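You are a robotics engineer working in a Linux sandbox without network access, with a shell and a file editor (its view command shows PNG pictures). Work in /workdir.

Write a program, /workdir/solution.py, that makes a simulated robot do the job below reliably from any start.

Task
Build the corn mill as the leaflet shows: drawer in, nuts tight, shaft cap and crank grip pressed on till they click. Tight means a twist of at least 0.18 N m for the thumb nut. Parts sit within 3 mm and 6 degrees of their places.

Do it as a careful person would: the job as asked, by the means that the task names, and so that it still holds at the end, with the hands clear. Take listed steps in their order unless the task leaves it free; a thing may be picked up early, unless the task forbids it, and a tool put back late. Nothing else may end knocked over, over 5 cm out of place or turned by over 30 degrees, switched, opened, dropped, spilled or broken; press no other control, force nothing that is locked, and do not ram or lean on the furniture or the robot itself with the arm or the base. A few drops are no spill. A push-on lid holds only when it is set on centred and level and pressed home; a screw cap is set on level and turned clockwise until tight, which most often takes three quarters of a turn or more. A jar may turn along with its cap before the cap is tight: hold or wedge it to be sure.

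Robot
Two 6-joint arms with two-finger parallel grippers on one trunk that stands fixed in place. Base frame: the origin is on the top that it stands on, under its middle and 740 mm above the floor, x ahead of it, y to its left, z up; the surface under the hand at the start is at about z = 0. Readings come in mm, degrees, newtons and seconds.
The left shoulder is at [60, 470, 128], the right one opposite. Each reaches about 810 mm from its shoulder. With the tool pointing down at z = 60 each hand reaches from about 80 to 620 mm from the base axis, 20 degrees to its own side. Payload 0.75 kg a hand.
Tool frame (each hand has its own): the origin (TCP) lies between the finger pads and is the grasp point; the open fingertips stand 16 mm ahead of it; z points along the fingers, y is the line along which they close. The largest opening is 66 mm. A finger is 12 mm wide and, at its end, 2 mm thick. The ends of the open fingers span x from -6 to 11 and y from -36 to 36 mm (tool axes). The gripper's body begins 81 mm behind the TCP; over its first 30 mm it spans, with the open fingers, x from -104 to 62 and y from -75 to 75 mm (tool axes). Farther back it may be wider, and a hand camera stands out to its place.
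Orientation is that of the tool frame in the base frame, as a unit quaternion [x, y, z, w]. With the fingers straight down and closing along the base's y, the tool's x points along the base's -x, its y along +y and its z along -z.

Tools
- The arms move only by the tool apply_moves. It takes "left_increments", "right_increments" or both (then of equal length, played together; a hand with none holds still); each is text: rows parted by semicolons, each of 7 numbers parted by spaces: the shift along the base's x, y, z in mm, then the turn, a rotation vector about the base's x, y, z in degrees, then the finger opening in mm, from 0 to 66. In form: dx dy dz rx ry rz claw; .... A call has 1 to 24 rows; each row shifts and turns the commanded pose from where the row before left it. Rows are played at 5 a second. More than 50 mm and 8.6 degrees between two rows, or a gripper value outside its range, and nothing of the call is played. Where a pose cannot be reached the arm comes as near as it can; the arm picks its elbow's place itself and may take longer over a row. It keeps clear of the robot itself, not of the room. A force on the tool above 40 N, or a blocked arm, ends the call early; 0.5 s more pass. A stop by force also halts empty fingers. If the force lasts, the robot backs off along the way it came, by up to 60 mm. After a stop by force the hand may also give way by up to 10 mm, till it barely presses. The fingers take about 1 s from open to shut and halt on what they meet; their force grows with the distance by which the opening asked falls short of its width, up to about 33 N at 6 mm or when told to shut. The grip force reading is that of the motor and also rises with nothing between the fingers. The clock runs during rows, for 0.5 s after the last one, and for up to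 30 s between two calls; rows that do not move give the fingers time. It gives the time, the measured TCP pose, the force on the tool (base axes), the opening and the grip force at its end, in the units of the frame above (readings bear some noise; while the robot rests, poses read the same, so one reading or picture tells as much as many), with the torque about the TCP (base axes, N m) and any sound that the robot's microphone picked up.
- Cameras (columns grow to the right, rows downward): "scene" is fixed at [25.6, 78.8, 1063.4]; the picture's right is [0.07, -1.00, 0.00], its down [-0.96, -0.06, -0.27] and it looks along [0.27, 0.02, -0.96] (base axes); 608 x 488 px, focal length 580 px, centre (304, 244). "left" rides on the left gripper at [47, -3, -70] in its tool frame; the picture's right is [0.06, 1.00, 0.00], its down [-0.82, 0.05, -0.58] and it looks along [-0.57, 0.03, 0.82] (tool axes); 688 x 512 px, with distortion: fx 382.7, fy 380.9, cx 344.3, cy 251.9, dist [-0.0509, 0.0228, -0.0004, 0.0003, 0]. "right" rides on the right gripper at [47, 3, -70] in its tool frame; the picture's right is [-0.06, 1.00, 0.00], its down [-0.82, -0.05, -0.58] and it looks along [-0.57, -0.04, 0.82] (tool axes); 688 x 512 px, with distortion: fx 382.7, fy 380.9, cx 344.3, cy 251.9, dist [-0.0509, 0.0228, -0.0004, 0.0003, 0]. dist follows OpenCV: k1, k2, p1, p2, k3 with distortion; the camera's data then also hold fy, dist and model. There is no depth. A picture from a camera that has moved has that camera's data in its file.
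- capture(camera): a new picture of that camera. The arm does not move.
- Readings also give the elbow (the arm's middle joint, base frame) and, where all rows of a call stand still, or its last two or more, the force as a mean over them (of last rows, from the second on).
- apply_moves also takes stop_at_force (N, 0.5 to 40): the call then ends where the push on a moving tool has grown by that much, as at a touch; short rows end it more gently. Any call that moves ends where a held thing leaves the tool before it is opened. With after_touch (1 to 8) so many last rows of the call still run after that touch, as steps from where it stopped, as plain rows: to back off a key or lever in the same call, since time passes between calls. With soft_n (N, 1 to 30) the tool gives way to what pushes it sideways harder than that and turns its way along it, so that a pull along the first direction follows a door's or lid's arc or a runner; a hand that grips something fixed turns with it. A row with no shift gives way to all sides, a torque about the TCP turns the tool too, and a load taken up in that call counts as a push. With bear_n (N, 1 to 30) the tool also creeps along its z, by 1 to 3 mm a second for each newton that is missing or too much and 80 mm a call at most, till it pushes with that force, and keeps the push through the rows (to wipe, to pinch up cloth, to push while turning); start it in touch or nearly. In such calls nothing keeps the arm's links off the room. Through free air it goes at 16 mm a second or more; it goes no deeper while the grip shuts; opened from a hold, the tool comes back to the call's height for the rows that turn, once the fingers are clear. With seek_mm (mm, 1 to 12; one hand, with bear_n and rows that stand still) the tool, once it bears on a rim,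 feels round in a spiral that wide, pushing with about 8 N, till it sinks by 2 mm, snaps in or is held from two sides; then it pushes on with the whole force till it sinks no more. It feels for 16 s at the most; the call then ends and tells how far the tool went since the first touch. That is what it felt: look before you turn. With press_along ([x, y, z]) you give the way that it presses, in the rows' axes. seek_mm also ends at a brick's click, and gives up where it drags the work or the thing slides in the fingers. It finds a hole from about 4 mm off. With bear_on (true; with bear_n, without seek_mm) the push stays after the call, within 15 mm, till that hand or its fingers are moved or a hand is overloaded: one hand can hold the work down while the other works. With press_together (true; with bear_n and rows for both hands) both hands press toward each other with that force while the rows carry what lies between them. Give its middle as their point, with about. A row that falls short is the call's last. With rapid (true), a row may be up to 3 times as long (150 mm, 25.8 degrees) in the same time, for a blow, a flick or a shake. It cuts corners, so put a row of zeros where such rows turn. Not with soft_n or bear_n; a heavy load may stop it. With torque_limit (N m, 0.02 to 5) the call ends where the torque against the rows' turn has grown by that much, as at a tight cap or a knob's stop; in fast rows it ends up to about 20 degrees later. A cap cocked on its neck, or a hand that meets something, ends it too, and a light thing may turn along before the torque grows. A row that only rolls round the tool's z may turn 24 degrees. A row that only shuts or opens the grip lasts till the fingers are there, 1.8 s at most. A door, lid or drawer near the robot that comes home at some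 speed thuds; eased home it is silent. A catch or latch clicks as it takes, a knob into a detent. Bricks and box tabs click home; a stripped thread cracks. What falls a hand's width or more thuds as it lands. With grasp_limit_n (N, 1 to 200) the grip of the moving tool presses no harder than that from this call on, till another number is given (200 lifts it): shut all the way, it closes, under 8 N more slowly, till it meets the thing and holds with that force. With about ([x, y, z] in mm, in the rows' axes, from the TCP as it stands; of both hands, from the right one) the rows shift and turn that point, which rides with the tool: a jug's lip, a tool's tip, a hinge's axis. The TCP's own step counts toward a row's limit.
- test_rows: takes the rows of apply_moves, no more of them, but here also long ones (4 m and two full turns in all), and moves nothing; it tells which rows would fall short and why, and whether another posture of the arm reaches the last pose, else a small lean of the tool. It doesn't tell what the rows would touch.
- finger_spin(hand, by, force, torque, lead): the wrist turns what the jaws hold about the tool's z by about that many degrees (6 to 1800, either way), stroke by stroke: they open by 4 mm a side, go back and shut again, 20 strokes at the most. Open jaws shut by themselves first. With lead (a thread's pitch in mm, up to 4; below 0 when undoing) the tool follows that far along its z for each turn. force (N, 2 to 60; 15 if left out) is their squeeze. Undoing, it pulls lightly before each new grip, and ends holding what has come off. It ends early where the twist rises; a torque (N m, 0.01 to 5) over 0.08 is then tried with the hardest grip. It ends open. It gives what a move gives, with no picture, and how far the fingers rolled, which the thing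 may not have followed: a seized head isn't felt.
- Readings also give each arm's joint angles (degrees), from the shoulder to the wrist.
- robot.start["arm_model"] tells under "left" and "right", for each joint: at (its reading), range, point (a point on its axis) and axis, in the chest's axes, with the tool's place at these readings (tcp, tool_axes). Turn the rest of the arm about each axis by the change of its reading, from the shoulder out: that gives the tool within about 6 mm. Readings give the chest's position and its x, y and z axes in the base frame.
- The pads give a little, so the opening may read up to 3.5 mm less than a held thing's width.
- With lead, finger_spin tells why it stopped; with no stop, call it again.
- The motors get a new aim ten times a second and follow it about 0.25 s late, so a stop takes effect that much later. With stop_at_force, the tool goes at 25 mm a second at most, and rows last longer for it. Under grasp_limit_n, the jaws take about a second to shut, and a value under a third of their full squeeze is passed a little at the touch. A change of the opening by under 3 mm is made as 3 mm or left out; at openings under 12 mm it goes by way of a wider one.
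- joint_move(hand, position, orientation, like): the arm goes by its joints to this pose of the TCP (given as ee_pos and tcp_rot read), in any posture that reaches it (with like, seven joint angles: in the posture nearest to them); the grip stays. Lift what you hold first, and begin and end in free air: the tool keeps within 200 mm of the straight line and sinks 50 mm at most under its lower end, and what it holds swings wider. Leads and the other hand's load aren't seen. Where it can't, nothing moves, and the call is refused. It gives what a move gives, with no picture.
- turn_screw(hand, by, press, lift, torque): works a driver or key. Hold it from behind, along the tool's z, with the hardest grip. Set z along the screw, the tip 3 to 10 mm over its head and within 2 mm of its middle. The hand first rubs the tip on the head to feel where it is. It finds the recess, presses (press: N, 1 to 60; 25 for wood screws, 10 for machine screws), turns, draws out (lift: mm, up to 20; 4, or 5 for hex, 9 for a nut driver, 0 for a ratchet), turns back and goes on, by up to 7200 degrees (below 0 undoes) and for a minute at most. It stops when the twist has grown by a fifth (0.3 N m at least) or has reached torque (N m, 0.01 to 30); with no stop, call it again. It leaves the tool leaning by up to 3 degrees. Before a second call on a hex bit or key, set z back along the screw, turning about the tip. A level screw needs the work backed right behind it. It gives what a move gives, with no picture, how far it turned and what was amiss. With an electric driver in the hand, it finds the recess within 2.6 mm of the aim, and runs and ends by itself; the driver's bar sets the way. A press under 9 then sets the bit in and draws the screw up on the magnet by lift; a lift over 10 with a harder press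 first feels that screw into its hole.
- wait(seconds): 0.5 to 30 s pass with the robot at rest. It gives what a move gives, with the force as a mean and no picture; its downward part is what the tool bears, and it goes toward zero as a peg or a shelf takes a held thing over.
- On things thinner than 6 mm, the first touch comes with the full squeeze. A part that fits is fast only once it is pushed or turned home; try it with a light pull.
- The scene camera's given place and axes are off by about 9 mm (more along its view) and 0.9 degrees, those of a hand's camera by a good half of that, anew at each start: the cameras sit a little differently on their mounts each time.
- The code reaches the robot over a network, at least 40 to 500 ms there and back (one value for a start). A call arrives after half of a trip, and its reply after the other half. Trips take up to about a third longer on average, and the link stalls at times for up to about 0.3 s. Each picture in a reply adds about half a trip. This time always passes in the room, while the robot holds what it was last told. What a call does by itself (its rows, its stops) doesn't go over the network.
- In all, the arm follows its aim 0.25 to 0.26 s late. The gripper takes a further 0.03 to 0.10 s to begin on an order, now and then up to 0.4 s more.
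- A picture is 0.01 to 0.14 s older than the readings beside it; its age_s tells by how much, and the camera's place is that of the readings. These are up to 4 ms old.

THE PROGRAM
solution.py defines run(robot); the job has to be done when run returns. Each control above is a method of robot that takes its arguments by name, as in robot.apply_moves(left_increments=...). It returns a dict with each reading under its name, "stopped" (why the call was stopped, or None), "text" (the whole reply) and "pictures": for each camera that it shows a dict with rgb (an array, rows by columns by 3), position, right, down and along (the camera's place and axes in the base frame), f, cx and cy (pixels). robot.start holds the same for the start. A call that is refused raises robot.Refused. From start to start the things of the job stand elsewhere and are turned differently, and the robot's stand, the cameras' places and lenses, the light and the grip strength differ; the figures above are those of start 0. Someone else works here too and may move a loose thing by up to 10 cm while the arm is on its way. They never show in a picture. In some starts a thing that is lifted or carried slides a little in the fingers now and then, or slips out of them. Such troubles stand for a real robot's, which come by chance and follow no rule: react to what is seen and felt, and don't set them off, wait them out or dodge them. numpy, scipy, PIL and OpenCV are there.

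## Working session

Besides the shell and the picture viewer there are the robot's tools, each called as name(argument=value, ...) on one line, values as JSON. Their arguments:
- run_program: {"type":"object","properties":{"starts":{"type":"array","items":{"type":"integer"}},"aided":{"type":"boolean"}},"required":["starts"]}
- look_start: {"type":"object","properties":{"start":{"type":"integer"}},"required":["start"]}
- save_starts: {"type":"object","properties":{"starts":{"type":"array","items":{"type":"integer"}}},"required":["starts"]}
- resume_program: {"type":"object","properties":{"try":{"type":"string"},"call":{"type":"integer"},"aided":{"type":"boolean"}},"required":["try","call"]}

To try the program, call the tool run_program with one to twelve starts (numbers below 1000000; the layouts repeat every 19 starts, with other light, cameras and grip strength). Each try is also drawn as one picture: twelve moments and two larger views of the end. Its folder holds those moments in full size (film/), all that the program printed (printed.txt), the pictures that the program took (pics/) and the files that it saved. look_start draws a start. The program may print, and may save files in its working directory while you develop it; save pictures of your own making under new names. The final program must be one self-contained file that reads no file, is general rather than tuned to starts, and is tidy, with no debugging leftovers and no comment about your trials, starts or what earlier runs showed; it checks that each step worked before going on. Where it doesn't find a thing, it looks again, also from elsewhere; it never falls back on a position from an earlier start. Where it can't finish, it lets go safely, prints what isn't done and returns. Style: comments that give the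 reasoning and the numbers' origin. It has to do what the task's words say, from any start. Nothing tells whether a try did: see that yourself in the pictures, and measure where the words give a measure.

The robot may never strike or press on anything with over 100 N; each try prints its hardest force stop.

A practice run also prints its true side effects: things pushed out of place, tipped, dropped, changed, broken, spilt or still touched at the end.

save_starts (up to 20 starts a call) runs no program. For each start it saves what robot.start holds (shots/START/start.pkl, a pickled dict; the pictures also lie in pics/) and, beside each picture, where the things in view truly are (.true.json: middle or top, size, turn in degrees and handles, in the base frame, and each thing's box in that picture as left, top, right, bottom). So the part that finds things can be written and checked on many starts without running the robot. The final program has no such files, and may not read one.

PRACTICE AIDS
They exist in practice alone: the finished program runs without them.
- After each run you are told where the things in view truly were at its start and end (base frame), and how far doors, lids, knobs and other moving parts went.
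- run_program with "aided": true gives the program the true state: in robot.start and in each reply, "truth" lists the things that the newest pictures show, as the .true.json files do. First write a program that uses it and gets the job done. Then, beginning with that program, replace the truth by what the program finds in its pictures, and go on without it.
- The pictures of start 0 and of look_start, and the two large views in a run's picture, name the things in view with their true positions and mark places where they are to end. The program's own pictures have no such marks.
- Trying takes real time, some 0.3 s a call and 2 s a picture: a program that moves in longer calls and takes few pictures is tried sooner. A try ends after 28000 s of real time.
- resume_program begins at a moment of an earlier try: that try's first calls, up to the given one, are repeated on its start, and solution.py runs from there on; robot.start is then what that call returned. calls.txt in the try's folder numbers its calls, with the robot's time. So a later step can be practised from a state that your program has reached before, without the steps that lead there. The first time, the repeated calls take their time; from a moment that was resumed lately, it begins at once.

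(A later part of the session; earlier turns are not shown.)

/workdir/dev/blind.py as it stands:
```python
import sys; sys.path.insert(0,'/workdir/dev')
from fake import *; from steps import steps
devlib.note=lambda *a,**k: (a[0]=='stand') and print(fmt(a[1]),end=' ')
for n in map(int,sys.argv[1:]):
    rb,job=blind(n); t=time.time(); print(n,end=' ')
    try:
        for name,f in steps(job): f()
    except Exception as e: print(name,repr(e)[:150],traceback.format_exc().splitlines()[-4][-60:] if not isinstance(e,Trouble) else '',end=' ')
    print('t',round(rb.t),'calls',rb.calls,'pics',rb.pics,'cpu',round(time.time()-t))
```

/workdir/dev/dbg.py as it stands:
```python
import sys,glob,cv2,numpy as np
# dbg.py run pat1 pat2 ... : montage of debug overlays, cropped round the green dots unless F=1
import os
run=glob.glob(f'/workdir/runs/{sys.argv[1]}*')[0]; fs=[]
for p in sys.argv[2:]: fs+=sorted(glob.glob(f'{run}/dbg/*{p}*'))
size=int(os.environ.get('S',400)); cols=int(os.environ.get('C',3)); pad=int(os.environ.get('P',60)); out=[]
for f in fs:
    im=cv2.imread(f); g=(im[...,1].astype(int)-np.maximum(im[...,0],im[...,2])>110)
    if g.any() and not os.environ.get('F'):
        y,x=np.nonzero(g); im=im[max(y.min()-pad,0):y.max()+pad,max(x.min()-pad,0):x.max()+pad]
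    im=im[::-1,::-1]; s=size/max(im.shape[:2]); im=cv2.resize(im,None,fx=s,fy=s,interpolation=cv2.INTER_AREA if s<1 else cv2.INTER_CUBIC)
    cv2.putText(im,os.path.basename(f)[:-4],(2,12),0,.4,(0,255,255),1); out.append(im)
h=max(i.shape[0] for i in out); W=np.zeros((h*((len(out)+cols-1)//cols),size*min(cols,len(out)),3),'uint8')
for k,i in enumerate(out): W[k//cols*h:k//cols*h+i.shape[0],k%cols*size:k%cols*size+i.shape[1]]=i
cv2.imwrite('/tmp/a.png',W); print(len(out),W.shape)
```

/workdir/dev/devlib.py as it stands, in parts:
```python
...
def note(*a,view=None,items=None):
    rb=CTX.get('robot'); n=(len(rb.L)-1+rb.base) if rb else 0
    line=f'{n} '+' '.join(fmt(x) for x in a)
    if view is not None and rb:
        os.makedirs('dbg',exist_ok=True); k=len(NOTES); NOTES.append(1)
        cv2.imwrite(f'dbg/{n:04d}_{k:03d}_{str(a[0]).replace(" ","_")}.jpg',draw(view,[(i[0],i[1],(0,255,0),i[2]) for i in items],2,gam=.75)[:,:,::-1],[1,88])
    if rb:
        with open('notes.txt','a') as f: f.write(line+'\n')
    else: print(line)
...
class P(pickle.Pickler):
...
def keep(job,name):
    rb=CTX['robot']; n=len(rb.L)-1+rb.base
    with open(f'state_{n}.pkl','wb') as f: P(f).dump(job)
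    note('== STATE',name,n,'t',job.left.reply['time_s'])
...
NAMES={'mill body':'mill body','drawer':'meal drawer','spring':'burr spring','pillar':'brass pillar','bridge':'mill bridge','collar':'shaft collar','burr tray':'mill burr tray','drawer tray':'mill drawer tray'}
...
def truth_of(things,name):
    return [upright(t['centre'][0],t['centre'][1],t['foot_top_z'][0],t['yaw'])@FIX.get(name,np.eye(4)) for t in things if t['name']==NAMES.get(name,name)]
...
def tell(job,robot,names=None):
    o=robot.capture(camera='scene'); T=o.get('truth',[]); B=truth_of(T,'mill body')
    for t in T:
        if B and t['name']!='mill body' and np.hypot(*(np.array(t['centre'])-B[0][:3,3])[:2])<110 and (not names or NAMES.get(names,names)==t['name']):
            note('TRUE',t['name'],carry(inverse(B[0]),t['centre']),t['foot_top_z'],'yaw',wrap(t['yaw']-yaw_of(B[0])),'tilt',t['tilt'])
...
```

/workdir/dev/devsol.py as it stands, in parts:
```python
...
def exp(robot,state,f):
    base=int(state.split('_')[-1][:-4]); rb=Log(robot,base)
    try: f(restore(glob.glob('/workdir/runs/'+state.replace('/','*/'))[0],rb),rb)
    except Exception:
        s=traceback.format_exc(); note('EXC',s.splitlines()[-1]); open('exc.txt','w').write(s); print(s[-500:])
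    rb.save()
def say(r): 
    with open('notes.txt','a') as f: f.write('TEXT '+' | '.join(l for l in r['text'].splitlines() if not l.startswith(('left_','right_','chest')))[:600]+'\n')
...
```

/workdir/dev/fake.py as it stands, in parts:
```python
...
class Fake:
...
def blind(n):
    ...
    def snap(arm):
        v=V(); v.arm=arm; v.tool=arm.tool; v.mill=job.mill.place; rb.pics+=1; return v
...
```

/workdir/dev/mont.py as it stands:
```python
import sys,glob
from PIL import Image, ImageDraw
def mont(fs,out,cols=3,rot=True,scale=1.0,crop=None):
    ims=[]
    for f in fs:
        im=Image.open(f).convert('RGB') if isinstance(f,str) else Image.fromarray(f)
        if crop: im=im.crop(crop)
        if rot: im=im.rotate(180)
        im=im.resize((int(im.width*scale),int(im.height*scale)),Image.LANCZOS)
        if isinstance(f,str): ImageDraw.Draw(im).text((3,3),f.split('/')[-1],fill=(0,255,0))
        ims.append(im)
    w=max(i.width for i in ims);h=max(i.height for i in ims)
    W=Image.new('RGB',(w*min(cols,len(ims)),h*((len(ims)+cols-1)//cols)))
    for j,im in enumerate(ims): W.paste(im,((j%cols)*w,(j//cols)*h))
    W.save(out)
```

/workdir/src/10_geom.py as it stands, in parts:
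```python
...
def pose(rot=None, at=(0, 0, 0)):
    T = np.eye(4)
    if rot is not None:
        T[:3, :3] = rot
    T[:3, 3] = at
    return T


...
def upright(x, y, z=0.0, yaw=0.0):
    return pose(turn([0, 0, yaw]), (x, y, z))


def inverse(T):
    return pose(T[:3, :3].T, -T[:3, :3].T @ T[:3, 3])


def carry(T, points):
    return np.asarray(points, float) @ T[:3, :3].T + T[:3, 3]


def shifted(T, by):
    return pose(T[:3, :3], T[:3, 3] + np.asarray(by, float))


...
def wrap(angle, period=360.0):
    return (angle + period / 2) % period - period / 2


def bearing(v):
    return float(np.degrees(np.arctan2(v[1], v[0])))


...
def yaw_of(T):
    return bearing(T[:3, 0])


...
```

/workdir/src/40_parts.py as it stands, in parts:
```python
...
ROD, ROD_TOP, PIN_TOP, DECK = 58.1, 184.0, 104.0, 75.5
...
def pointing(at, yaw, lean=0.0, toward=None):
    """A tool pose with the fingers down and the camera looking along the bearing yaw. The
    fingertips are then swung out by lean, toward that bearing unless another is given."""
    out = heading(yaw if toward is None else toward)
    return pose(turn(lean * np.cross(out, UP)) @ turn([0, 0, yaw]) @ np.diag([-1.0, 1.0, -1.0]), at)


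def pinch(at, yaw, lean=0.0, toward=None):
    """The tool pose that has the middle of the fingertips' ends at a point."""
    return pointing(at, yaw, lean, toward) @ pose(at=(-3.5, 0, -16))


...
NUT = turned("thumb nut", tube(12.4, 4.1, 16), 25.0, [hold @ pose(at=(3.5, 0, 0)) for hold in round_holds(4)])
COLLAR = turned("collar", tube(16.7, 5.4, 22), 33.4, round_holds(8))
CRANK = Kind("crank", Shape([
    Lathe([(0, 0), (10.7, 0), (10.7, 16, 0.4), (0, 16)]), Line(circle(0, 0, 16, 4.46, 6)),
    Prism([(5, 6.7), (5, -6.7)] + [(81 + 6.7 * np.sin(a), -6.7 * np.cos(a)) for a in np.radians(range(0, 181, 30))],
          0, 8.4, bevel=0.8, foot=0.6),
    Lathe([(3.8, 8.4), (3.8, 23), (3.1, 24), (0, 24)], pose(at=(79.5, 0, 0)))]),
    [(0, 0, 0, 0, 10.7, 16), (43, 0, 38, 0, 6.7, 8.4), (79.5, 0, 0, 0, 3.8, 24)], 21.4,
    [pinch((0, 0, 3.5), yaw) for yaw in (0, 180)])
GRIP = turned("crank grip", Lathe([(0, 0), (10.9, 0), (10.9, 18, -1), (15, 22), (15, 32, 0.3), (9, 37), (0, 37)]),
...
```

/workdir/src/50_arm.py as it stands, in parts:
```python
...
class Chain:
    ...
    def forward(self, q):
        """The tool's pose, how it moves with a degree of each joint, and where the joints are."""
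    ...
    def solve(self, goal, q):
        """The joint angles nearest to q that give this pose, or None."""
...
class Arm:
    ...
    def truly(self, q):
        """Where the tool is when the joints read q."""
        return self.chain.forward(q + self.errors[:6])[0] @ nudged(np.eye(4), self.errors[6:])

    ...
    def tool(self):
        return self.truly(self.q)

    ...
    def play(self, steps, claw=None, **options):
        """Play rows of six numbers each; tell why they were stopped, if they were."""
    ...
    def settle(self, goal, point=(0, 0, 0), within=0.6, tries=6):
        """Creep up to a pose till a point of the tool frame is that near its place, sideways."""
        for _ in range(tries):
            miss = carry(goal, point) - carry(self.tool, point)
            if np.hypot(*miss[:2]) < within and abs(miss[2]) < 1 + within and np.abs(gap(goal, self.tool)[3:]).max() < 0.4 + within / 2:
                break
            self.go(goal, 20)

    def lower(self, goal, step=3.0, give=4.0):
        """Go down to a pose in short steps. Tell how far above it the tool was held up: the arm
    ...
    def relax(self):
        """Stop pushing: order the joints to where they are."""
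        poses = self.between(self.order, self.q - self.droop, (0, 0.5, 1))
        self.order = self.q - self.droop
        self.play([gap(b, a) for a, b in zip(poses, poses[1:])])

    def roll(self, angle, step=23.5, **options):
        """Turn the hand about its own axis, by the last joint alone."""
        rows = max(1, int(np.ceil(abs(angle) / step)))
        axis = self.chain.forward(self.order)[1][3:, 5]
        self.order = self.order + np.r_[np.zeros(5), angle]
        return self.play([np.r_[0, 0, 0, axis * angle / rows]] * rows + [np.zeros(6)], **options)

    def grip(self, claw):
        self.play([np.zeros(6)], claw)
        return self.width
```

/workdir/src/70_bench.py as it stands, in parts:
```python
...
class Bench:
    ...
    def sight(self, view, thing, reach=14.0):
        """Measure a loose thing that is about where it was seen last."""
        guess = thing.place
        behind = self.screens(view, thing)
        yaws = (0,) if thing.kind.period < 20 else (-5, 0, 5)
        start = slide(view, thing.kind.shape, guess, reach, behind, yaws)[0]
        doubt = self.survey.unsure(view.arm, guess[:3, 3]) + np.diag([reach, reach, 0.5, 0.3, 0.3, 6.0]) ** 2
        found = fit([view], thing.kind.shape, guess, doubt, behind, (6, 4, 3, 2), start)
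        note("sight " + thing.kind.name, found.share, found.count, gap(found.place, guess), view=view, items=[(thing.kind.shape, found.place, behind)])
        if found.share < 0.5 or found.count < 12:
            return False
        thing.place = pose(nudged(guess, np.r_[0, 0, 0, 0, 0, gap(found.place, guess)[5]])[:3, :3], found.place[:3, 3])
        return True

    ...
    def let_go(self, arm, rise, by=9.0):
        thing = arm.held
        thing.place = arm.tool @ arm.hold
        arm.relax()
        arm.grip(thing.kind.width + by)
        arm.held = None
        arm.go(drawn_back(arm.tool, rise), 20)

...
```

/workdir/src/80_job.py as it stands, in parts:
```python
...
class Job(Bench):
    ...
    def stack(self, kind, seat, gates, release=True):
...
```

```bash
cd /workdir
python3 - <<'E'
s=open('src/80_job.py').read()
s+='''
    def screw_down(self, seat):
        """Turn the held nut down its rod by strokes of the wrist, then pull it tight."""
        arm, thing = self.left, self.left.held

        def grip_anew(height, roll):
            arm.relax()
            arm.grip(NUT.width + 9)
            arm.roll(roll - arm.q[5])
            at = carry(self.mill.place @ seat, (0, 0, height + 20))
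            arm.settle(pointing(at, bearing(-arm.tool[:3, 0])), (0, 0, 10), 0.7, 3)
            arm.grip(0)

        arm.relax()
        turned = 0.0
        for _ in range(11):
            before = arm.q[5]
            stopped = arm.roll(-166 - arm.q[5], torque_limit=0.12)
            turned += before - arm.q[5]
            note("stroke", turned, stopped, arm.width)
            if stopped:
                break
            grip_anew(max(0.0, 7 - turned / 315), 166)
        grip_anew(0, max(arm.q[5], -130))
        for _ in range(4):
            arm.roll(-4, 2)
            note("tight", arm.q[5], arm.q[5] - arm.order[5], np.array(arm.reply["left_wrist_torque"]) * 100)
        self.let_go(arm, 25)
        thing.place, thing.fitted = self.mill.place @ seat, True
'''
open('src/80_job.py','w').write(s)
E
cat > solution.py <<'E'
import sys; sys.path.insert(0,'/workdir/dev')
from devsol import *
def f(job,rb):
    arm=job.left
    job.screw_down(upright(ROD,0,166)); tell(job,rb,'thumb nut'); keep(job,'nut1')
    job.stack(NUT,upright(-ROD,0,173),[11],False); job.screw_down(upright(-ROD,0,166)); tell(job,rb,'thumb nut'); keep(job,'nut2')
    job.stack(COLLAR,upright(0,0,166),[50]); tell(job,rb); keep(job,'collar')
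    job.stack(CRANK,upright(0,0,205,-30),[11],False); tell(job,rb); keep(job,'crank on')
def run(robot): exp(robot,'017/state_564.pkl',f)
E
python3 - <<'E'
s=open('/workdir/src/40_parts.py').read()
s=s.replace("[pinch((0, 0, 3.5), yaw) for yaw in (0, 180)])","[pointing((0, 0, 19.5), yaw) for yaw in (0, 180)])")
open('/workdir/src/40_parts.py','w').write(s)
E
```

```text
(no output)
```

resume_program(try="017_start2", call=564, aided=true)

```text
start 2: the program ran to its end; ended at 991 s after 135 calls; force stops 0; side effects: none; picture: runs/018_start2/film.png
truly, at the start (base frame, mm): mill body middle [351.0, 132.0, 92.0], turned -78.0 degrees; meal drawer middle [427.0, 425.0, 29.0], turned -91.0 degrees; burr spring middle [260.0, -130.0, 11.0], turned -90.0 degrees; burr shaft middle [470.0, -130.0, 67.0], turned -90.0 degrees; ring burr middle [470.0, -192.0, 24.0], turned -90.0 degrees; hopper middle [252.0, 459.0, 36.0], turned 158.0 degrees; brass pillar middle [345.0, -65.0, 43.0], turned -90.0 degrees; brass pillar middle [405.0, -65.0, 43.0], turned -90.0 degrees; mill bridge middle [415.0, 315.0, 10.0], turned -91.0 degrees; shaft collar middle [470.0, -65.0, 15.0], turned -90.0 degrees; crank middle [363.0, -196.0, 16.0], turned -90.0 degrees; thumb nut middle [325.0, -130.0, 12.0], turned -90.0 degrees; thumb nut middle [390.0, -130.0, 12.0], turned -90.0 degrees; crank grip middle [270.0, -65.0, 23.0], turned -90.0 degrees; shaft cap middle [271.0, 328.0, 13.0], turned -91.0 degrees; mill burr tray middle [370.0, -130.0, 10.0], turned -90.0 degrees
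truly, at the end (base frame, mm): mill body middle [259.0, 168.0, 92.0], turned -74.0 degrees; meal drawer middle [239.0, 163.0, 38.0], turned -74.0 degrees; burr shaft middle [256.0, 167.0, 153.0], turned -28.0 degrees; ring burr middle [257.0, 168.0, 96.0], turned -70.0 degrees; hopper middle [257.0, 168.0, 118.0], turned -149.0 degrees; brass pillar middle [272.0, 112.0, 115.0], turned 130.0 degrees; brass pillar middle [240.0, 223.0, 115.0], turned -53.0 degrees; mill bridge middle [256.0, 168.0, 160.0], turned -164.0 degrees; shaft collar middle [415.0, -143.0, 15.0], turned -90.0 degrees; crank middle [362.0, -197.0, 16.0], turned -90.0 degrees; thumb nut middle [272.0, 111.0, 174.0], turned 99.0 degrees; thumb nut middle [240.0, 223.0, 174.0], turned -96.0 degrees; crank grip middle [269.0, -66.0, 23.0], turned -90.0 degrees; shaft cap middle [269.0, 327.0, 13.0], turned -91.0 degrees; mill burr tray middle [370.0, -131.0, 10.0], turned -90.0 degrees; mill drawer tray middle [365.0, 386.0, 6.0], turned -91.0 degrees
LLAR,upright(0,0,166),[50]); tell(job,rb); keep(job,'collar')
    ~~~~~~~~~^^^^^^^^^^^^^^^^^^^^^^^^^^^^^^
  File "/workdir/src/80_job.py", line 183, in stack
    self.hand_over(thing)
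    ~~~~~~~~~~~~~~^^^^^^^
  File "/workdir/src/80_job.py", line 174, in hand_over
    self.pick(arm, thing, hold)
    ~~~~~~~~~^^^^^^^^^^^^^^^^^^
  File "/workdir/src/70_bench.py", line 223, in pick
    raise Trouble(f"the {kind.name} is no longer where it was")
devlib.Trouble: the collar is no longer where it was
```

```bash
cd /workdir; grep -n "stroke\|tight\|STATE\|TRUE\|collar" runs/018_start2/notes.txt | cut -c1-150; ls runs/018_start2/*.pkl
cat >> dev/devsol.py <<'E'
def cheat(job,rb):
    pick=job.pick
    def p(arm,thing,hold):
        old=thing.place
        try: pick(arm,thing,hold)
        except Trouble as e:
            note('CHEAT',e); T=rb.capture(camera='scene')['truth']; B=truth_of(T,'mill body')[0]
            c=min(truth_of(T,thing.kind.name),key=lambda P:np.linalg.norm(P[:3,3]-old[:3,3]))
            thing.place=shifted(c,(job.mill.at-B[:3,3])*(1,1,0)*(arm is job.left)); pick(arm,thing,hold)
    job.pick=p
def unch(job): job.__dict__.pop('pick',None)
_keep=keep
def keep(job,name):
    p=job.__dict__.pop('pick',None); _keep(job,name)
    if p: job.pick=p
E
```

```text
1:566 stroke 10.40 stopped in row 3 (left hand): the torque grew by the amount asked; the commanded pose is now the measured one 23.20
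2:574 tight -58.70 5.35 [-22.0 -17.0 47.0]
3:575 tight -63.40 4.65 [-31.0 -31.0 40.0]
4:576 tight -67.20 4.85 [-26.0 -21.0 37.0]
5:577 tight -72.10 3.95 [-20.0 -25.0 34.0]
6:581 TRUE thumb nut [58.4 -0.2 174.0] [166.0, 182.0] yaw 173.00 tilt 0
7:581 == STATE nut1 581 t 797.90
18:631 stroke 150.50 None 24.90
19:639 stroke 484.60 None 23.80
20:647 stroke 818.20 None 23.80
21:654 stroke 1152.10 None 23.80
22:660 stroke 1484.50 None 23.80
23:667 stroke 1816.80 None 23.80
24:673 stroke 2149.40 None 23.80
25:679 stroke 2235.40 stopped in row 5 (left hand): the torque grew by the amount asked; the commanded pose is now the measured one 23.80
26:687 tight 75.60 3.66 [-3.0 -15.0 29.0]
27:688 tight 71.90 3.96 [19.0 -2.0 39.0]
28:689 tight 68.10 4.16 [2.0 -11.0 43.0]
29:690 tight 64.00 4.06 [-41.0 4.0 46.0]
30:694 TRUE thumb nut [58.4 -0.2 174.0] [166.0, 182.0] yaw 173.00 tilt 0
31:694 TRUE thumb nut [-58.1 -0.1 174.0] [166.0, 182.0] yaw -22.00 tilt 0
32:694 == STATE nut2 694 t 982.00
33:699 sight collar 0.19 25 [14.8 14.2 0.1 0.0 0.0 0.0]
34:699 EXC devlib.Trouble: the collar is no longer where it was
runs/018_start2/log.pkl
runs/018_start2/state_581.pkl
runs/018_start2/state_694.pkl
```

```bash
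cd /workdir; cat > solution.py <<'E'
import sys; sys.path.insert(0,'/workdir/dev')
from devsol import *
def f(job,rb):
    arm=job.left; cheat(job,rb)
    job.stack(COLLAR,upright(0,0,166),[50]); tell(job,rb); keep(job,'collar')
    job.stack(CRANK,upright(0,0,205,-30),[11],False); tell(job,rb); keep(job,'crank on')
def run(robot): exp(robot,'018/state_694.pkl',f)
E
```

```text
(no output)
```

resume_program(try="018_start2", call=694, aided=true)

```text
start 2: the program ran to its end; ended at 994 s after 9 calls; force stops 0; side effects: none; picture: runs/019_start2/film.png
truly, at the start (base frame, mm): mill body middle [351.0, 132.0, 92.0], turned -78.0 degrees; meal drawer middle [427.0, 425.0, 29.0], turned -91.0 degrees; burr spring middle [260.0, -130.0, 11.0], turned -90.0 degrees; burr shaft middle [470.0, -130.0, 67.0], turned -90.0 degrees; ring burr middle [470.0, -192.0, 24.0], turned -90.0 degrees; hopper middle [252.0, 459.0, 36.0], turned 158.0 degrees; brass pillar middle [345.0, -65.0, 43.0], turned -90.0 degrees; brass pillar middle [405.0, -65.0, 43.0], turned -90.0 degrees; mill bridge middle [415.0, 315.0, 10.0], turned -91.0 degrees; shaft collar middle [470.0, -65.0, 15.0], turned -90.0 degrees; crank middle [363.0, -196.0, 16.0], turned -90.0 degrees; thumb nut middle [325.0, -130.0, 12.0], turned -90.0 degrees; thumb nut middle [390.0, -130.0, 12.0], turned -90.0 degrees; crank grip middle [270.0, -65.0, 23.0], turned -90.0 degrees; shaft cap middle [271.0, 328.0, 13.0], turned -91.0 degrees; mill burr tray middle [370.0, -130.0, 10.0], turned -90.0 degrees
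truly, at the end (base frame, mm): mill body middle [259.0, 168.0, 92.0], turned -74.0 degrees; meal drawer middle [239.0, 163.0, 38.0], turned -74.0 degrees; burr shaft middle [256.0, 167.0, 153.0], turned -28.0 degrees; ring burr middle [257.0, 168.0, 96.0], turned -70.0 degrees; hopper middle [257.0, 168.0, 118.0], turned -149.0 degrees; brass pillar middle [272.0, 112.0, 115.0], turned 130.0 degrees; brass pillar middle [240.0, 223.0, 115.0], turned -53.0 degrees; mill bridge middle [256.0, 168.0, 160.0], turned -164.0 degrees; shaft collar middle [415.0, -143.0, 15.0], turned -90.0 degrees; crank middle [362.0, -197.0, 16.0], turned -90.0 degrees; thumb nut middle [272.0, 111.0, 174.0], turned 99.0 degrees; thumb nut middle [240.0, 223.0, 174.0], turned -96.0 degrees; crank grip middle [269.0, -66.0, 23.0], turned -90.0 degrees; shaft cap middle [269.0, 327.0, 13.0], turned -91.0 degrees; mill burr tray middle [370.0, -131.0, 10.0], turned -90.0 degrees; mill drawer tray middle [365.0, 386.0, 6.0], turned -91.0 degrees
, line 174, in hand_over
    self.pick(arm, thing, hold)
    ~~~~~~~~~^^^^^^^^^^^^^^^^^^
  File "/workdir/dev/devsol.py", line 36, in p
    thing.place=shifted(c,(job.mill.at-B[:3,3])*(1,1,0)*(arm is job.left)); pick(arm,thing,hold)
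                                                                            ~~~~^^^^^^^^^^^^^^^^
  File "/workdir/src/70_bench.py", line 223, in pick
    raise Trouble(f"the {kind.name} is no longer where it was")
devlib.Trouble: the collar is no longer where it was
```

```bash
cd /workdir; cat runs/019_start2/notes.txt; F=1 S=600 C=2 python3 dev/dbg.py 019 sight
```

```text
699 sight collar 0.09 11 [7.8 13.8 0.1 -0.0 0.0 0.0]
699 CHEAT the collar is no longer where it was
703 sight collar 0.46 59 [-0.8 -1.1 -0.5 0.1 -0.0 -1.1]
703 EXC devlib.Trouble: the collar is no longer where it was
2 (447, 1200, 3)
```

View /tmp/a.png

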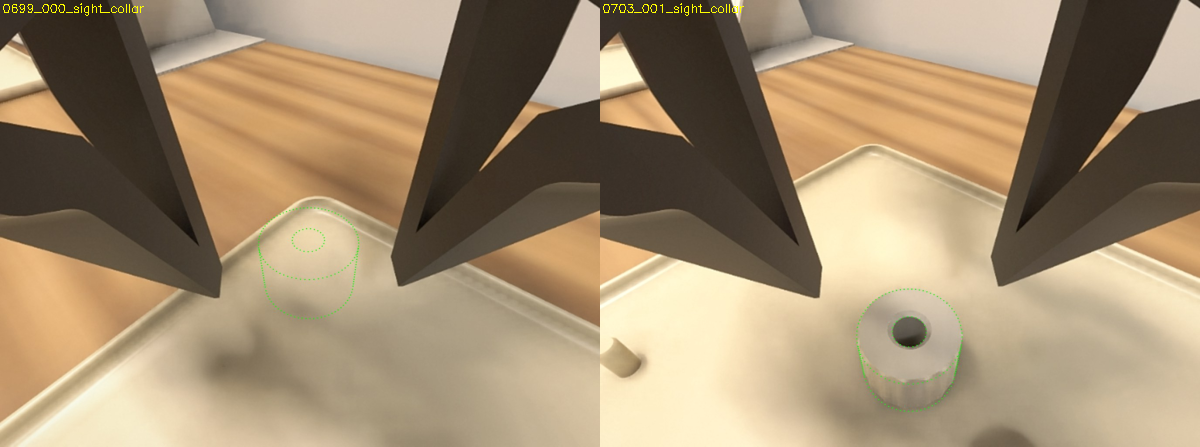

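```bash
cd /workdir; sed -i 's/if found.share < 0.5 or found.count < 12:/if found.share < 0.35 or found.count < 12:/' src/70_bench.py
```

```text
(no output)
```

resume_program(try="018_start2", call=694, aided=true)

```text
start 2: the program ran to its end; ended at 1126 s after 107 calls; force stops 0; side effects: mill crank is still touched; picture: runs/020_start2/film.png
truly, at the start (base frame, mm): mill body middle [351.0, 132.0, 92.0], turned -78.0 degrees; meal drawer middle [427.0, 425.0, 29.0], turned -91.0 degrees; burr spring middle [260.0, -130.0, 11.0], turned -90.0 degrees; burr shaft middle [470.0, -130.0, 67.0], turned -90.0 degrees; ring burr middle [470.0, -192.0, 24.0], turned -90.0 degrees; hopper middle [252.0, 459.0, 36.0], turned 158.0 degrees; brass pillar middle [345.0, -65.0, 43.0], turned -90.0 degrees; brass pillar middle [405.0, -65.0, 43.0], turned -90.0 degrees; mill bridge middle [415.0, 315.0, 10.0], turned -91.0 degrees; shaft collar middle [470.0, -65.0, 15.0], turned -90.0 degrees; crank middle [363.0, -196.0, 16.0], turned -90.0 degrees; thumb nut middle [325.0, -130.0, 12.0], turned -90.0 degrees; thumb nut middle [390.0, -130.0, 12.0], turned -90.0 degrees; crank grip middle [270.0, -65.0, 23.0], turned -90.0 degrees; shaft cap middle [271.0, 328.0, 13.0], turned -91.0 degrees; mill burr tray middle [370.0, -130.0, 10.0], turned -90.0 degrees
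truly, at the end (base frame, mm): mill body middle [259.0, 168.0, 92.0], turned -74.0 degrees; meal drawer middle [239.0, 163.0, 38.0], turned -74.0 degrees; burr shaft middle [256.0, 167.0, 153.0], turned -28.0 degrees; ring burr middle [257.0, 168.0, 96.0], turned -70.0 degrees; hopper middle [257.0, 168.0, 118.0], turned -149.0 degrees; brass pillar middle [272.0, 112.0, 115.0], turned 130.0 degrees; brass pillar middle [240.0, 223.0, 115.0], turned -53.0 degrees; mill bridge middle [256.0, 168.0, 160.0], turned -164.0 degrees; shaft collar middle [256.0, 167.0, 177.0], turned -40.0 degrees; crank middle [247.0, 130.0, 219.0], turned -14.0 degrees; thumb nut middle [272.0, 111.0, 174.0], turned 99.0 degrees; thumb nut middle [240.0, 223.0, 174.0], turned -96.0 degrees; crank grip middle [269.0, -66.0, 23.0], turned -90.0 degrees; shaft cap middle [269.0, 327.0, 13.0], turned -91.0 degrees; dishcloth middle [322.0, -471.0, 18.0], its own corners [[313.0, -383.0, 3.0], [255.0, -506.0, 1.0], [365.0, -566.0, 1.0], [408.0, -357.0, 1.0]], 29% lying open; mill burr tray middle [370.0, -131.0, 10.0], turned -90.0 degrees
```

```bash
cd /workdir; grep -v "TRUE \(meal\|ring\|hopper\|brass\|mill\|thumb\|burr sp\)" runs/020_start2/notes.txt | cut -c1-150;  S=400 C=3 P=90 python3 dev/dbg.py 020 held_collar crank
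```

```text
699 sight collar 0.10 13 [8.3 14.0 0.1 -0.0 0.0 0.0]
699 CHEAT the collar is no longer where it was
703 sight collar 0.45 58 [-0.9 -1.0 -0.5 0.1 0.0 -0.4]
712 held collar 0.69 78 31.90 [-1.6 -0.1 1.6 0.4 -1.8 -0.1]
724 sight collar 0.75 90 [1.1 -0.8 -0.2 -0.0 0.0 -3.9]
733 mill 0.91 54 [-0.2 -0.3 -0.0 -0.0 -0.0 -0.0]
733 held collar 0.71 82 32.20 [-0.4 0.0 1.3 0.0 0.4 0.0]
738 over [-0.3 -0.0 0.6 -0.2 -0.0 -0.1]
741 gate 50 -2.32 [0.7 -0.1 44.7 0.2 0.0 0.1] [-0.3 0.8 2.6]
747 seat -1.43 [-0.3 -0.3 -1.4 -0.3 -0.2 -0.1] [3.1 -5.3 13.3]
748 held collar 0.58 67 32.20 [0.1 0.0 0.0 -0.0 0.6 0.0]
748 seated at [0.4 -0.5 -1.5 -0.0 0.3 -0.1]
753 TRUE burr shaft [0.1 -0.2 153.0] [90.0, 216.0] yaw 46.00 tilt 0
753 TRUE shaft collar [0.1 -0.2 177.0] [166.0, 188.0] yaw 34.00 tilt 0
753 == STATE collar 753 t 1059.40
758 sight crank 0.54 66 [-2.0 -0.2 0.4 0.0 0.0 1.0]
770 held crank 0.68 84 20.20 [0.4 0.1 -0.6 0.1 0.7 0.8]
782 sight crank 0.52 97 [1.9 -0.6 -0.3 0.0 -0.1 0.4]
790 mill 0.99 62 [0.1 0.0 -0.1 0.0 -0.0 0.0]
790 held crank 0.75 168 20.20 [2.0 -0.1 -2.3 -0.1 0.6 -0.2]
792 over [0.5 0.0 0.1 0.1 0.1 0.0]
796 gate 11 -2.93 [0.2 1.0 5.1 0.3 -0.0 0.2] [6.2 -6.3 4.9]
799 seat 2.81 [0.1 1.0 2.8 -0.7 -0.7 -0.2] [-1.8 7.0 16.4]
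800 held crank 0.75 170 20.20 [0.5 -0.1 -0.9 0.0 0.5 -0.0]
800 seated at [-1.2 0.9 3.6 0.7 -0.4 -0.2]
801 TRUE burr shaft [0.1 -0.2 153.0] [90.0, 216.0] yaw 46.00 tilt 0
801 TRUE shaft collar [0.1 -0.2 177.0] [166.0, 188.0] yaw 34.00 tilt 0
801 TRUE crank [33.2 -19.0 219.0] [205.0, 233.0] yaw 60.00 tilt 2
801 == STATE crank on 801 t 1125.40
8 (1200, 1200, 3)
```

View /tmp/a.png

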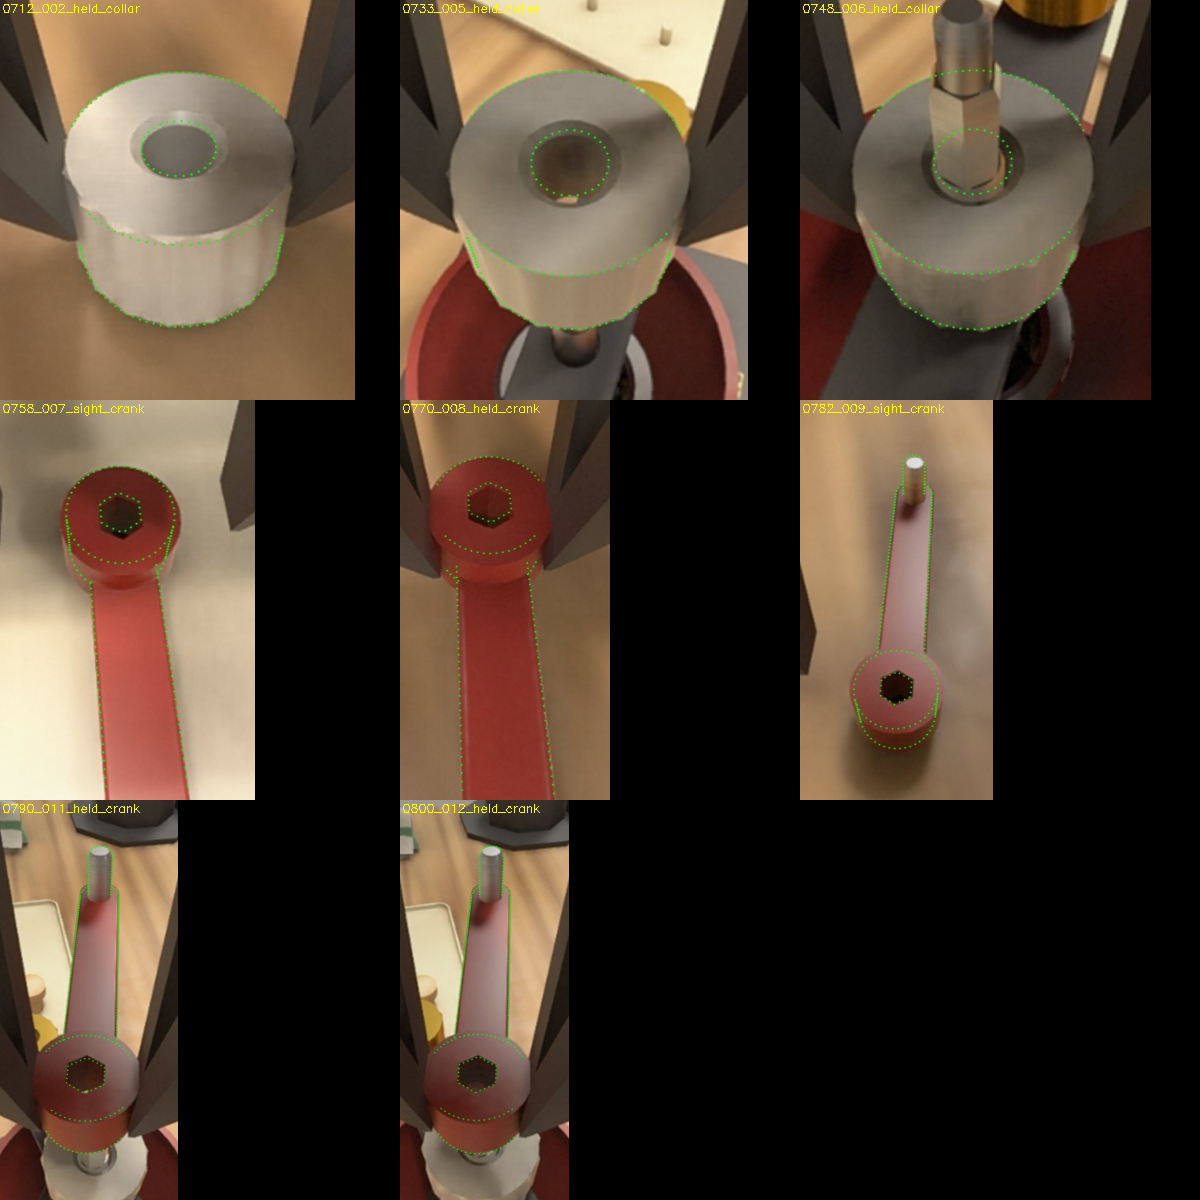

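```bash
cd /workdir; python3 - <<'E'
s=open('dev/devlib.py').read()
s=s.replace("""        cv2.imwrite(f'dbg/""","""        with open('fits.pkl','ab') as f: pickle.dump(dict(name=a[0],n=n,i=len(rb.L)-1,place=view.place,tool=getattr(view,'tool',None),hand=view.arm.hand if hasattr(view,'arm') else None,width=view.arm.width if hasattr(view,'arm') else None,found=[i[1] for i in items],args=a[1:]),f)
        cv2.imwrite(f'dbg/""")
open('dev/devlib.py','w').write(s)
s=open('dev/devsol.py').read()
s+='''
def brief(job,rb,*names):
    T=rb.capture(camera='scene')['truth']; B=truth_of(T,'mill body')[0]
    return ' '.join(f"{t['name'][-5:]} {t['foot_top_z']} y{wrap(t['yaw']-yaw_of(B)):.0f} t{t['tilt']}" for t in T if NAMES.get(t['name'],t['name']) in [NAMES.get(n,n) for n in names])
'''
open('dev/devsol.py','w').write(s)
E
cat > solution.py <<'E'
import sys; sys.path.insert(0,'/workdir/dev')
from devsol import *
def f(job,rb):
    arm=job.left; cheat(job,rb); crank=arm.held
    def st(x): note(x,carry(inverse(job.mill.place),arm.tool[:3,3]),'q',arm.q[5],arm.q[5]-arm.order[5],arm.force,brief(job,rb,'crank','burr shaft'))
    z0=arm.tool[2,3]; st('begin')
    for k in range(14):
        arm.roll(5,5); st('roll')
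        if arm.tool[2,3]<z0-2: break
    goal=job.mill.place@upright(0,0,190,yaw_of(inverse(job.mill.place)@arm.tool@arm.hold))@inverse(arm.hold)
    note('left',arm.lower(goal,3)); st('down'); snap(arm); arm.relax()
    for k in range(6): arm.roll(5,5); st('on')
    for k in range(8): arm.roll(-5,5); st('back')
    arm.roll(wrap(-30-yaw_of(inverse(job.mill.place)@arm.tool@arm.hold)),10); st('final')
    job.let_go(arm,30); crank.fitted=True; st('free'); snap(arm); tell(job,rb,'crank'); keep(job,'crank')
    job.stack(CAP,upright(0,0,206),[10],False); st('cap'); note(brief(job,rb,'shaft cap')); keep(job,'cap on')
def run(robot): exp(robot,'020/state_801.pkl',f)
E
```

```text
(no output)
```

resume_program(try="020_start2", call=801, aided=true)

```text
start 2: the program ran to its end; ended at 1199 s after 89 calls; force stops 0; side effects: mill dome is still touched; picture: runs/021_start2/film.png
truly, at the start (base frame, mm): mill body middle [351.0, 132.0, 92.0], turned -78.0 degrees; meal drawer middle [427.0, 425.0, 29.0], turned -91.0 degrees; burr spring middle [260.0, -130.0, 11.0], turned -90.0 degrees; burr shaft middle [470.0, -130.0, 67.0], turned -90.0 degrees; ring burr middle [470.0, -192.0, 24.0], turned -90.0 degrees; hopper middle [252.0, 459.0, 36.0], turned 158.0 degrees; brass pillar middle [345.0, -65.0, 43.0], turned -90.0 degrees; brass pillar middle [405.0, -65.0, 43.0], turned -90.0 degrees; mill bridge middle [415.0, 315.0, 10.0], turned -91.0 degrees; shaft collar middle [470.0, -65.0, 15.0], turned -90.0 degrees; crank middle [363.0, -196.0, 16.0], turned -90.0 degrees; thumb nut middle [325.0, -130.0, 12.0], turned -90.0 degrees; thumb nut middle [390.0, -130.0, 12.0], turned -90.0 degrees; crank grip middle [270.0, -65.0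, 23.0], turned -90.0 degrees; shaft cap middle [271.0, 328.0, 13.0], turned -91.0 degrees; mill burr tray middle [370.0, -130.0, 10.0], turned -90.0 degrees
truly, at the end (base frame, mm): mill body middle [259.0, 168.0, 92.0], turned -74.0 degrees; meal drawer middle [239.0, 163.0, 38.0], turned -74.0 degrees; burr shaft middle [257.0, 167.0, 153.0], turned -74.0 degrees; ring burr middle [257.0, 168.0, 96.0], turned -70.0 degrees; hopper middle [257.0, 168.0, 118.0], turned -149.0 degrees; brass pillar middle [273.0, 112.0, 115.0], turned 130.0 degrees; brass pillar middle [240.0, 223.0, 115.0], turned -53.0 degrees; mill bridge middle [256.0, 167.0, 160.0], turned -164.0 degrees; shaft collar middle [257.0, 166.0, 177.0], turned -38.0 degrees; crank middle [248.0, 130.0, 199.0], turned -14.0 degrees; thumb nut middle [272.0, 111.0, 174.0], turned 99.0 degrees; thumb nut middle [241.0, 223.0, 174.0], turned -96.0 degrees; crank grip middle [269.0, -66.0, 23.0], turned -90.0 degrees; shaft cap middle [257.0, 166.0, 215.0], turned -118.0 degrees; dishcloth middle [322.0, -471.0, 18.0], its own corners [[313.0, -383.0, 3.0], [255.0, -506.0, 1.0], [365.0, -566.0, 1.0], [408.0, -357.0, 1.0]], 29% lying open; mill burr tray middle [370.0, -131.0, 10.0], turned -90.0 degrees
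```

```bash
cd /workdir; cat runs/021_start2/notes.txt | sed 's/\[90.0, 216.0\]//' | cut -c1-150
```

```text
802 begin [1.1 -0.6 224.6] q -44.70 0.83 [-1.8 7.0 16.4] shaft  y46 t0 crank [205.0, 233.0] y60 t2
804 roll [0.6 -0.0 224.3] q -39.90 0.63 [-4.1 9.1 14.5] shaft  y46 t0 crank [205.0, 232.0] y65 t2
806 roll [0.4 0.3 224.4] q -34.60 0.93 [-2.4 5.7 18.2] shaft  y47 t0 crank [205.0, 232.0] y70 t2
808 roll [0.2 0.5 224.2] q -29.90 0.63 [-2.7 7.9 16.2] shaft  y47 t0 crank [205.0, 232.0] y75 t2
810 roll [-0.1 0.4 223.2] q -24.80 0.73 [-3.4 9.4 14.0] shaft  y47 t0 crank [204.0, 231.0] y80 t2
812 roll [-0.1 0.4 223.1] q -19.60 0.93 [-2.7 7.1 15.9] shaft  y48 t1 crank [204.0, 231.0] y85 t2
814 roll [-0.1 0.5 223.0] q -14.70 0.83 [-1.4 6.0 15.1] shaft  y48 t1 crank [204.0, 231.0] y90 t2
816 roll [-0.0 0.5 222.8] q -9.70 0.83 [-2.6 6.5 16.9] shaft  y47 t1 crank [203.0, 231.0] y95 t2
818 roll [0.2 0.7 222.4] q -4.60 0.93 [-2.7 7.1 15.0] shaft  y47 t1 crank [203.0, 230.0] y100 t2
825 left 0.82
826 down [1.2 1.0 206.8] q -4.80 0.67 [-5.3 11.9 18.5] shaft  y40 t1 crank [188.0, 212.0] y100 t0
830 on [1.1 0.8 206.7] q -0.30 0.56 [-2.5 6.5 4.2] shaft  y44 t1 crank [188.0, 212.0] y104 t0
832 on [0.9 0.5 206.7] q 4.80 0.66 [-0.1 2.7 7.0] shaft  y49 t1 crank [188.0, 212.0] y109 t0
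834 on [0.9 0.2 206.8] q 9.50 0.36 [-1.1 3.2 7.1] shaft  y54 t1 crank [188.0, 212.0] y114 t0
836 on [0.9 -0.0 206.8] q 14.50 0.36 [-0.7 5.7 5.1] shaft  y59 t1 crank [188.0, 212.0] y119 t0
838 on [0.8 0.0 206.7] q 19.50 0.36 [1.2 2.6 7.6] shaft  y63 t1 crank [188.0, 212.0] y124 t1
840 on [0.7 0.0 206.8] q 24.40 0.26 [-1.9 5.9 4.4] shaft  y68 t1 crank [188.0, 212.0] y128 t1
842 back [0.8 0.3 206.8] q 20.40 1.26 [-1.7 6.1 3.0] shaft  y64 t1 crank [188.0, 212.0] y124 t1
844 back [0.8 0.7 206.8] q 15.30 1.16 [-2.5 8.2 0.4] shaft  y59 t1 crank [188.0, 212.0] y119 t0
846 back [0.8 1.1 206.7] q 10.30 1.16 [-3.2 9.5 0.8] shaft  y55 t1 crank [188.0, 212.0] y114 t0
848 back [0.8 1.1 206.8] q 5.30 1.16 [-3.5 10.1 0.0] shaft  y53 t1 crank [188.0, 212.0] y109 t0
850 back [0.7 0.9 206.8] q 0.30 1.16 [-5.2 12.6 -2.3] shaft  y48 t1 crank [188.0, 212.0] y104 t0
852 back [0.8 0.9 206.8] q -4.90 0.96 [-6.2 13.0 -3.8] shaft  y43 t1 crank [188.0, 212.0] y99 t0
854 back [0.9 1.0 206.9] q -9.30 1.56 [-6.5 13.2 -4.1] shaft  y36 t1 crank [188.0, 212.0] y95 t1
856 back [1.0 1.0 206.9] q -14.70 1.16 [-6.9 15.5 -4.7] shaft  y30 t1 crank [188.0, 212.0] y89 t1
858 final [1.0 0.8 207.0] q -44.50 1.38 [-4.6 11.4 -1.8] shaft  y0 t1 crank [187.0, 212.0] y60 t1
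862 free [8.5 -5.5 240.3] q -44.60 0.88 [-0.1 2.7 -6.1] shaft  y0 t0 crank [185.0, 213.0] y60 t2
864 TRUE crank [33.5 -18.0 199.0] [185.0, 213.0] yaw 60.00 tilt 2
864 == STATE crank 864 t 1166.20
867 sight shaft cap 0.98 49 [-3.1 -1.9 0.4 0.0 0.0 -0.0]
875 mill 0.87 58 [0.2 -0.2 -0.2 -0.0 -0.0 -0.0]
875 held shaft cap 0.97 35 17.10 [0.3 0.1 -0.6 -0.1 0.4 0.0]
881 over [-0.1 0.5 0.3 -0.0 -0.0 -0.2]
885 gate 10 -4.40 [-0.3 -0.5 2.6 -0.0 0.2 -0.0] [-0.5 0.8 2.6]
887 seat 2.22 [-0.1 -0.3 2.2 -0.7 -0.5 -0.1] [-0.5 -1.3 13.6]
888 held shaft cap 0.97 35 17.10 [0.1 -0.0 -0.1 -0.1 0.2 0.0]
888 seated at [0.6 0.0 2.2 0.3 -0.6 -0.1]
889 cap [3.4 0.8 227.2] q 0.90 0.86 [-0.5 -1.3 13.6] shaft  y0 t0 crank [185.0, 213.0] y60 t2
890 t cap [207.0, 224.0] y-44 t1
890 == STATE cap on 890 t 1198.30
```

```bash
cd /workdir; cat > solution.py <<'E'
import sys; sys.path.insert(0,'/workdir/dev')
from devsol import *
def f(job,rb):
    arm=job.left; cheat(job,rb)
    def st(x,*n): note(x,carry(inverse(job.mill.place),arm.tool[:3,3]),'ord',arm.truly(arm.order)[2,3],arm.force,arm.width,brief(job,rb,'crank',*n))
    def press(n,k):
        for k in range(k):
            s=arm.play([np.r_[0,0,-2.5,0,0,0],np.zeros(6)]); 
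            if not s: arm.order=arm.chain.solve(shifted(arm.chain.forward(arm.order)[0],-2.5*UP),arm.order)
            r=arm.reply; st('press',n)
            if s or 'click' in r['text']: say(r); note([k for k in r.keys() if not k.startswith(('left','right'))]); break
    press('shaft cap',9); arm.held.fitted=True; job.let_go(arm,25); st('free','shaft cap'); snap(arm); keep(job,'cap')
    job.stack(GRIP,upright(0,0,197,-30)@pose(at=(79.5,0,0)),[13],False); st('grip on','crank grip'); keep(job,'grip on')
    press('crank grip',10); job.let_go(arm,45); st('free','crank grip'); snap(arm); tell(job,rb)
def run(robot): exp(robot,'021/state_890.pkl',f)
E
```

```text
(no output)
```

resume_program(try="021_start2", call=890, aided=true)

```text
start 2: the program ran to its end; ended at 1304 s after 102 calls; force stops 0; side effects: none; picture: runs/022_start2/film.png
truly, at the start (base frame, mm): mill body middle [351.0, 132.0, 92.0], turned -78.0 degrees; meal drawer middle [427.0, 425.0, 29.0], turned -91.0 degrees; burr spring middle [260.0, -130.0, 11.0], turned -90.0 degrees; burr shaft middle [470.0, -130.0, 67.0], turned -90.0 degrees; ring burr middle [470.0, -192.0, 24.0], turned -90.0 degrees; hopper middle [252.0, 459.0, 36.0], turned 158.0 degrees; brass pillar middle [345.0, -65.0, 43.0], turned -90.0 degrees; brass pillar middle [405.0, -65.0, 43.0], turned -90.0 degrees; mill bridge middle [415.0, 315.0, 10.0], turned -91.0 degrees; shaft collar middle [470.0, -65.0, 15.0], turned -90.0 degrees; crank middle [363.0, -196.0, 16.0], turned -90.0 degrees; thumb nut middle [325.0, -130.0, 12.0], turned -90.0 degrees; thumb nut middle [390.0, -130.0, 12.0], turned -90.0 degrees; crank grip middle [270.0, -65.0, 23.0], turned -90.0 degrees; shaft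 cap middle [271.0, 328.0, 13.0], turned -91.0 degrees; mill burr tray middle [370.0, -130.0, 10.0], turned -90.0 degrees
truly, at the end (base frame, mm): mill body middle [259.0, 168.0, 92.0], turned -74.0 degrees; meal drawer middle [239.0, 163.0, 38.0], turned -74.0 degrees; burr shaft middle [256.0, 167.0, 153.0], turned -75.0 degrees; ring burr middle [257.0, 168.0, 96.0], turned -70.0 degrees; hopper middle [257.0, 168.0, 118.0], turned -149.0 degrees; brass pillar middle [273.0, 111.0, 115.0], turned 130.0 degrees; brass pillar middle [240.0, 223.0, 115.0], turned -53.0 degrees; mill bridge middle [256.0, 167.0, 160.0], turned -164.0 degrees; shaft collar middle [256.0, 167.0, 177.0], turned -37.0 degrees; crank middle [246.0, 130.0, 199.0], turned -15.0 degrees; thumb nut middle [272.0, 111.0, 174.0], turned 99.0 degrees; thumb nut middle [241.0, 223.0, 174.0], turned -96.0 degrees; crank grip middle [235.0, 90.0, 211.0], turned 78.0 degrees; shaft cap middle [256.0, 166.0, 215.0], turned -119.0 degrees; dishcloth middle [322.0, -471.0, 18.0], its own corners [[313.0, -383.0, 3.0], [255.0, -506.0, 1.0], [365.0, -566.0, 1.0], [408.0, -357.0, 1.0]], 29% lying open; mill burr tray middle [370.0, -131.0, 10.0], turned -90.0 degrees
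```

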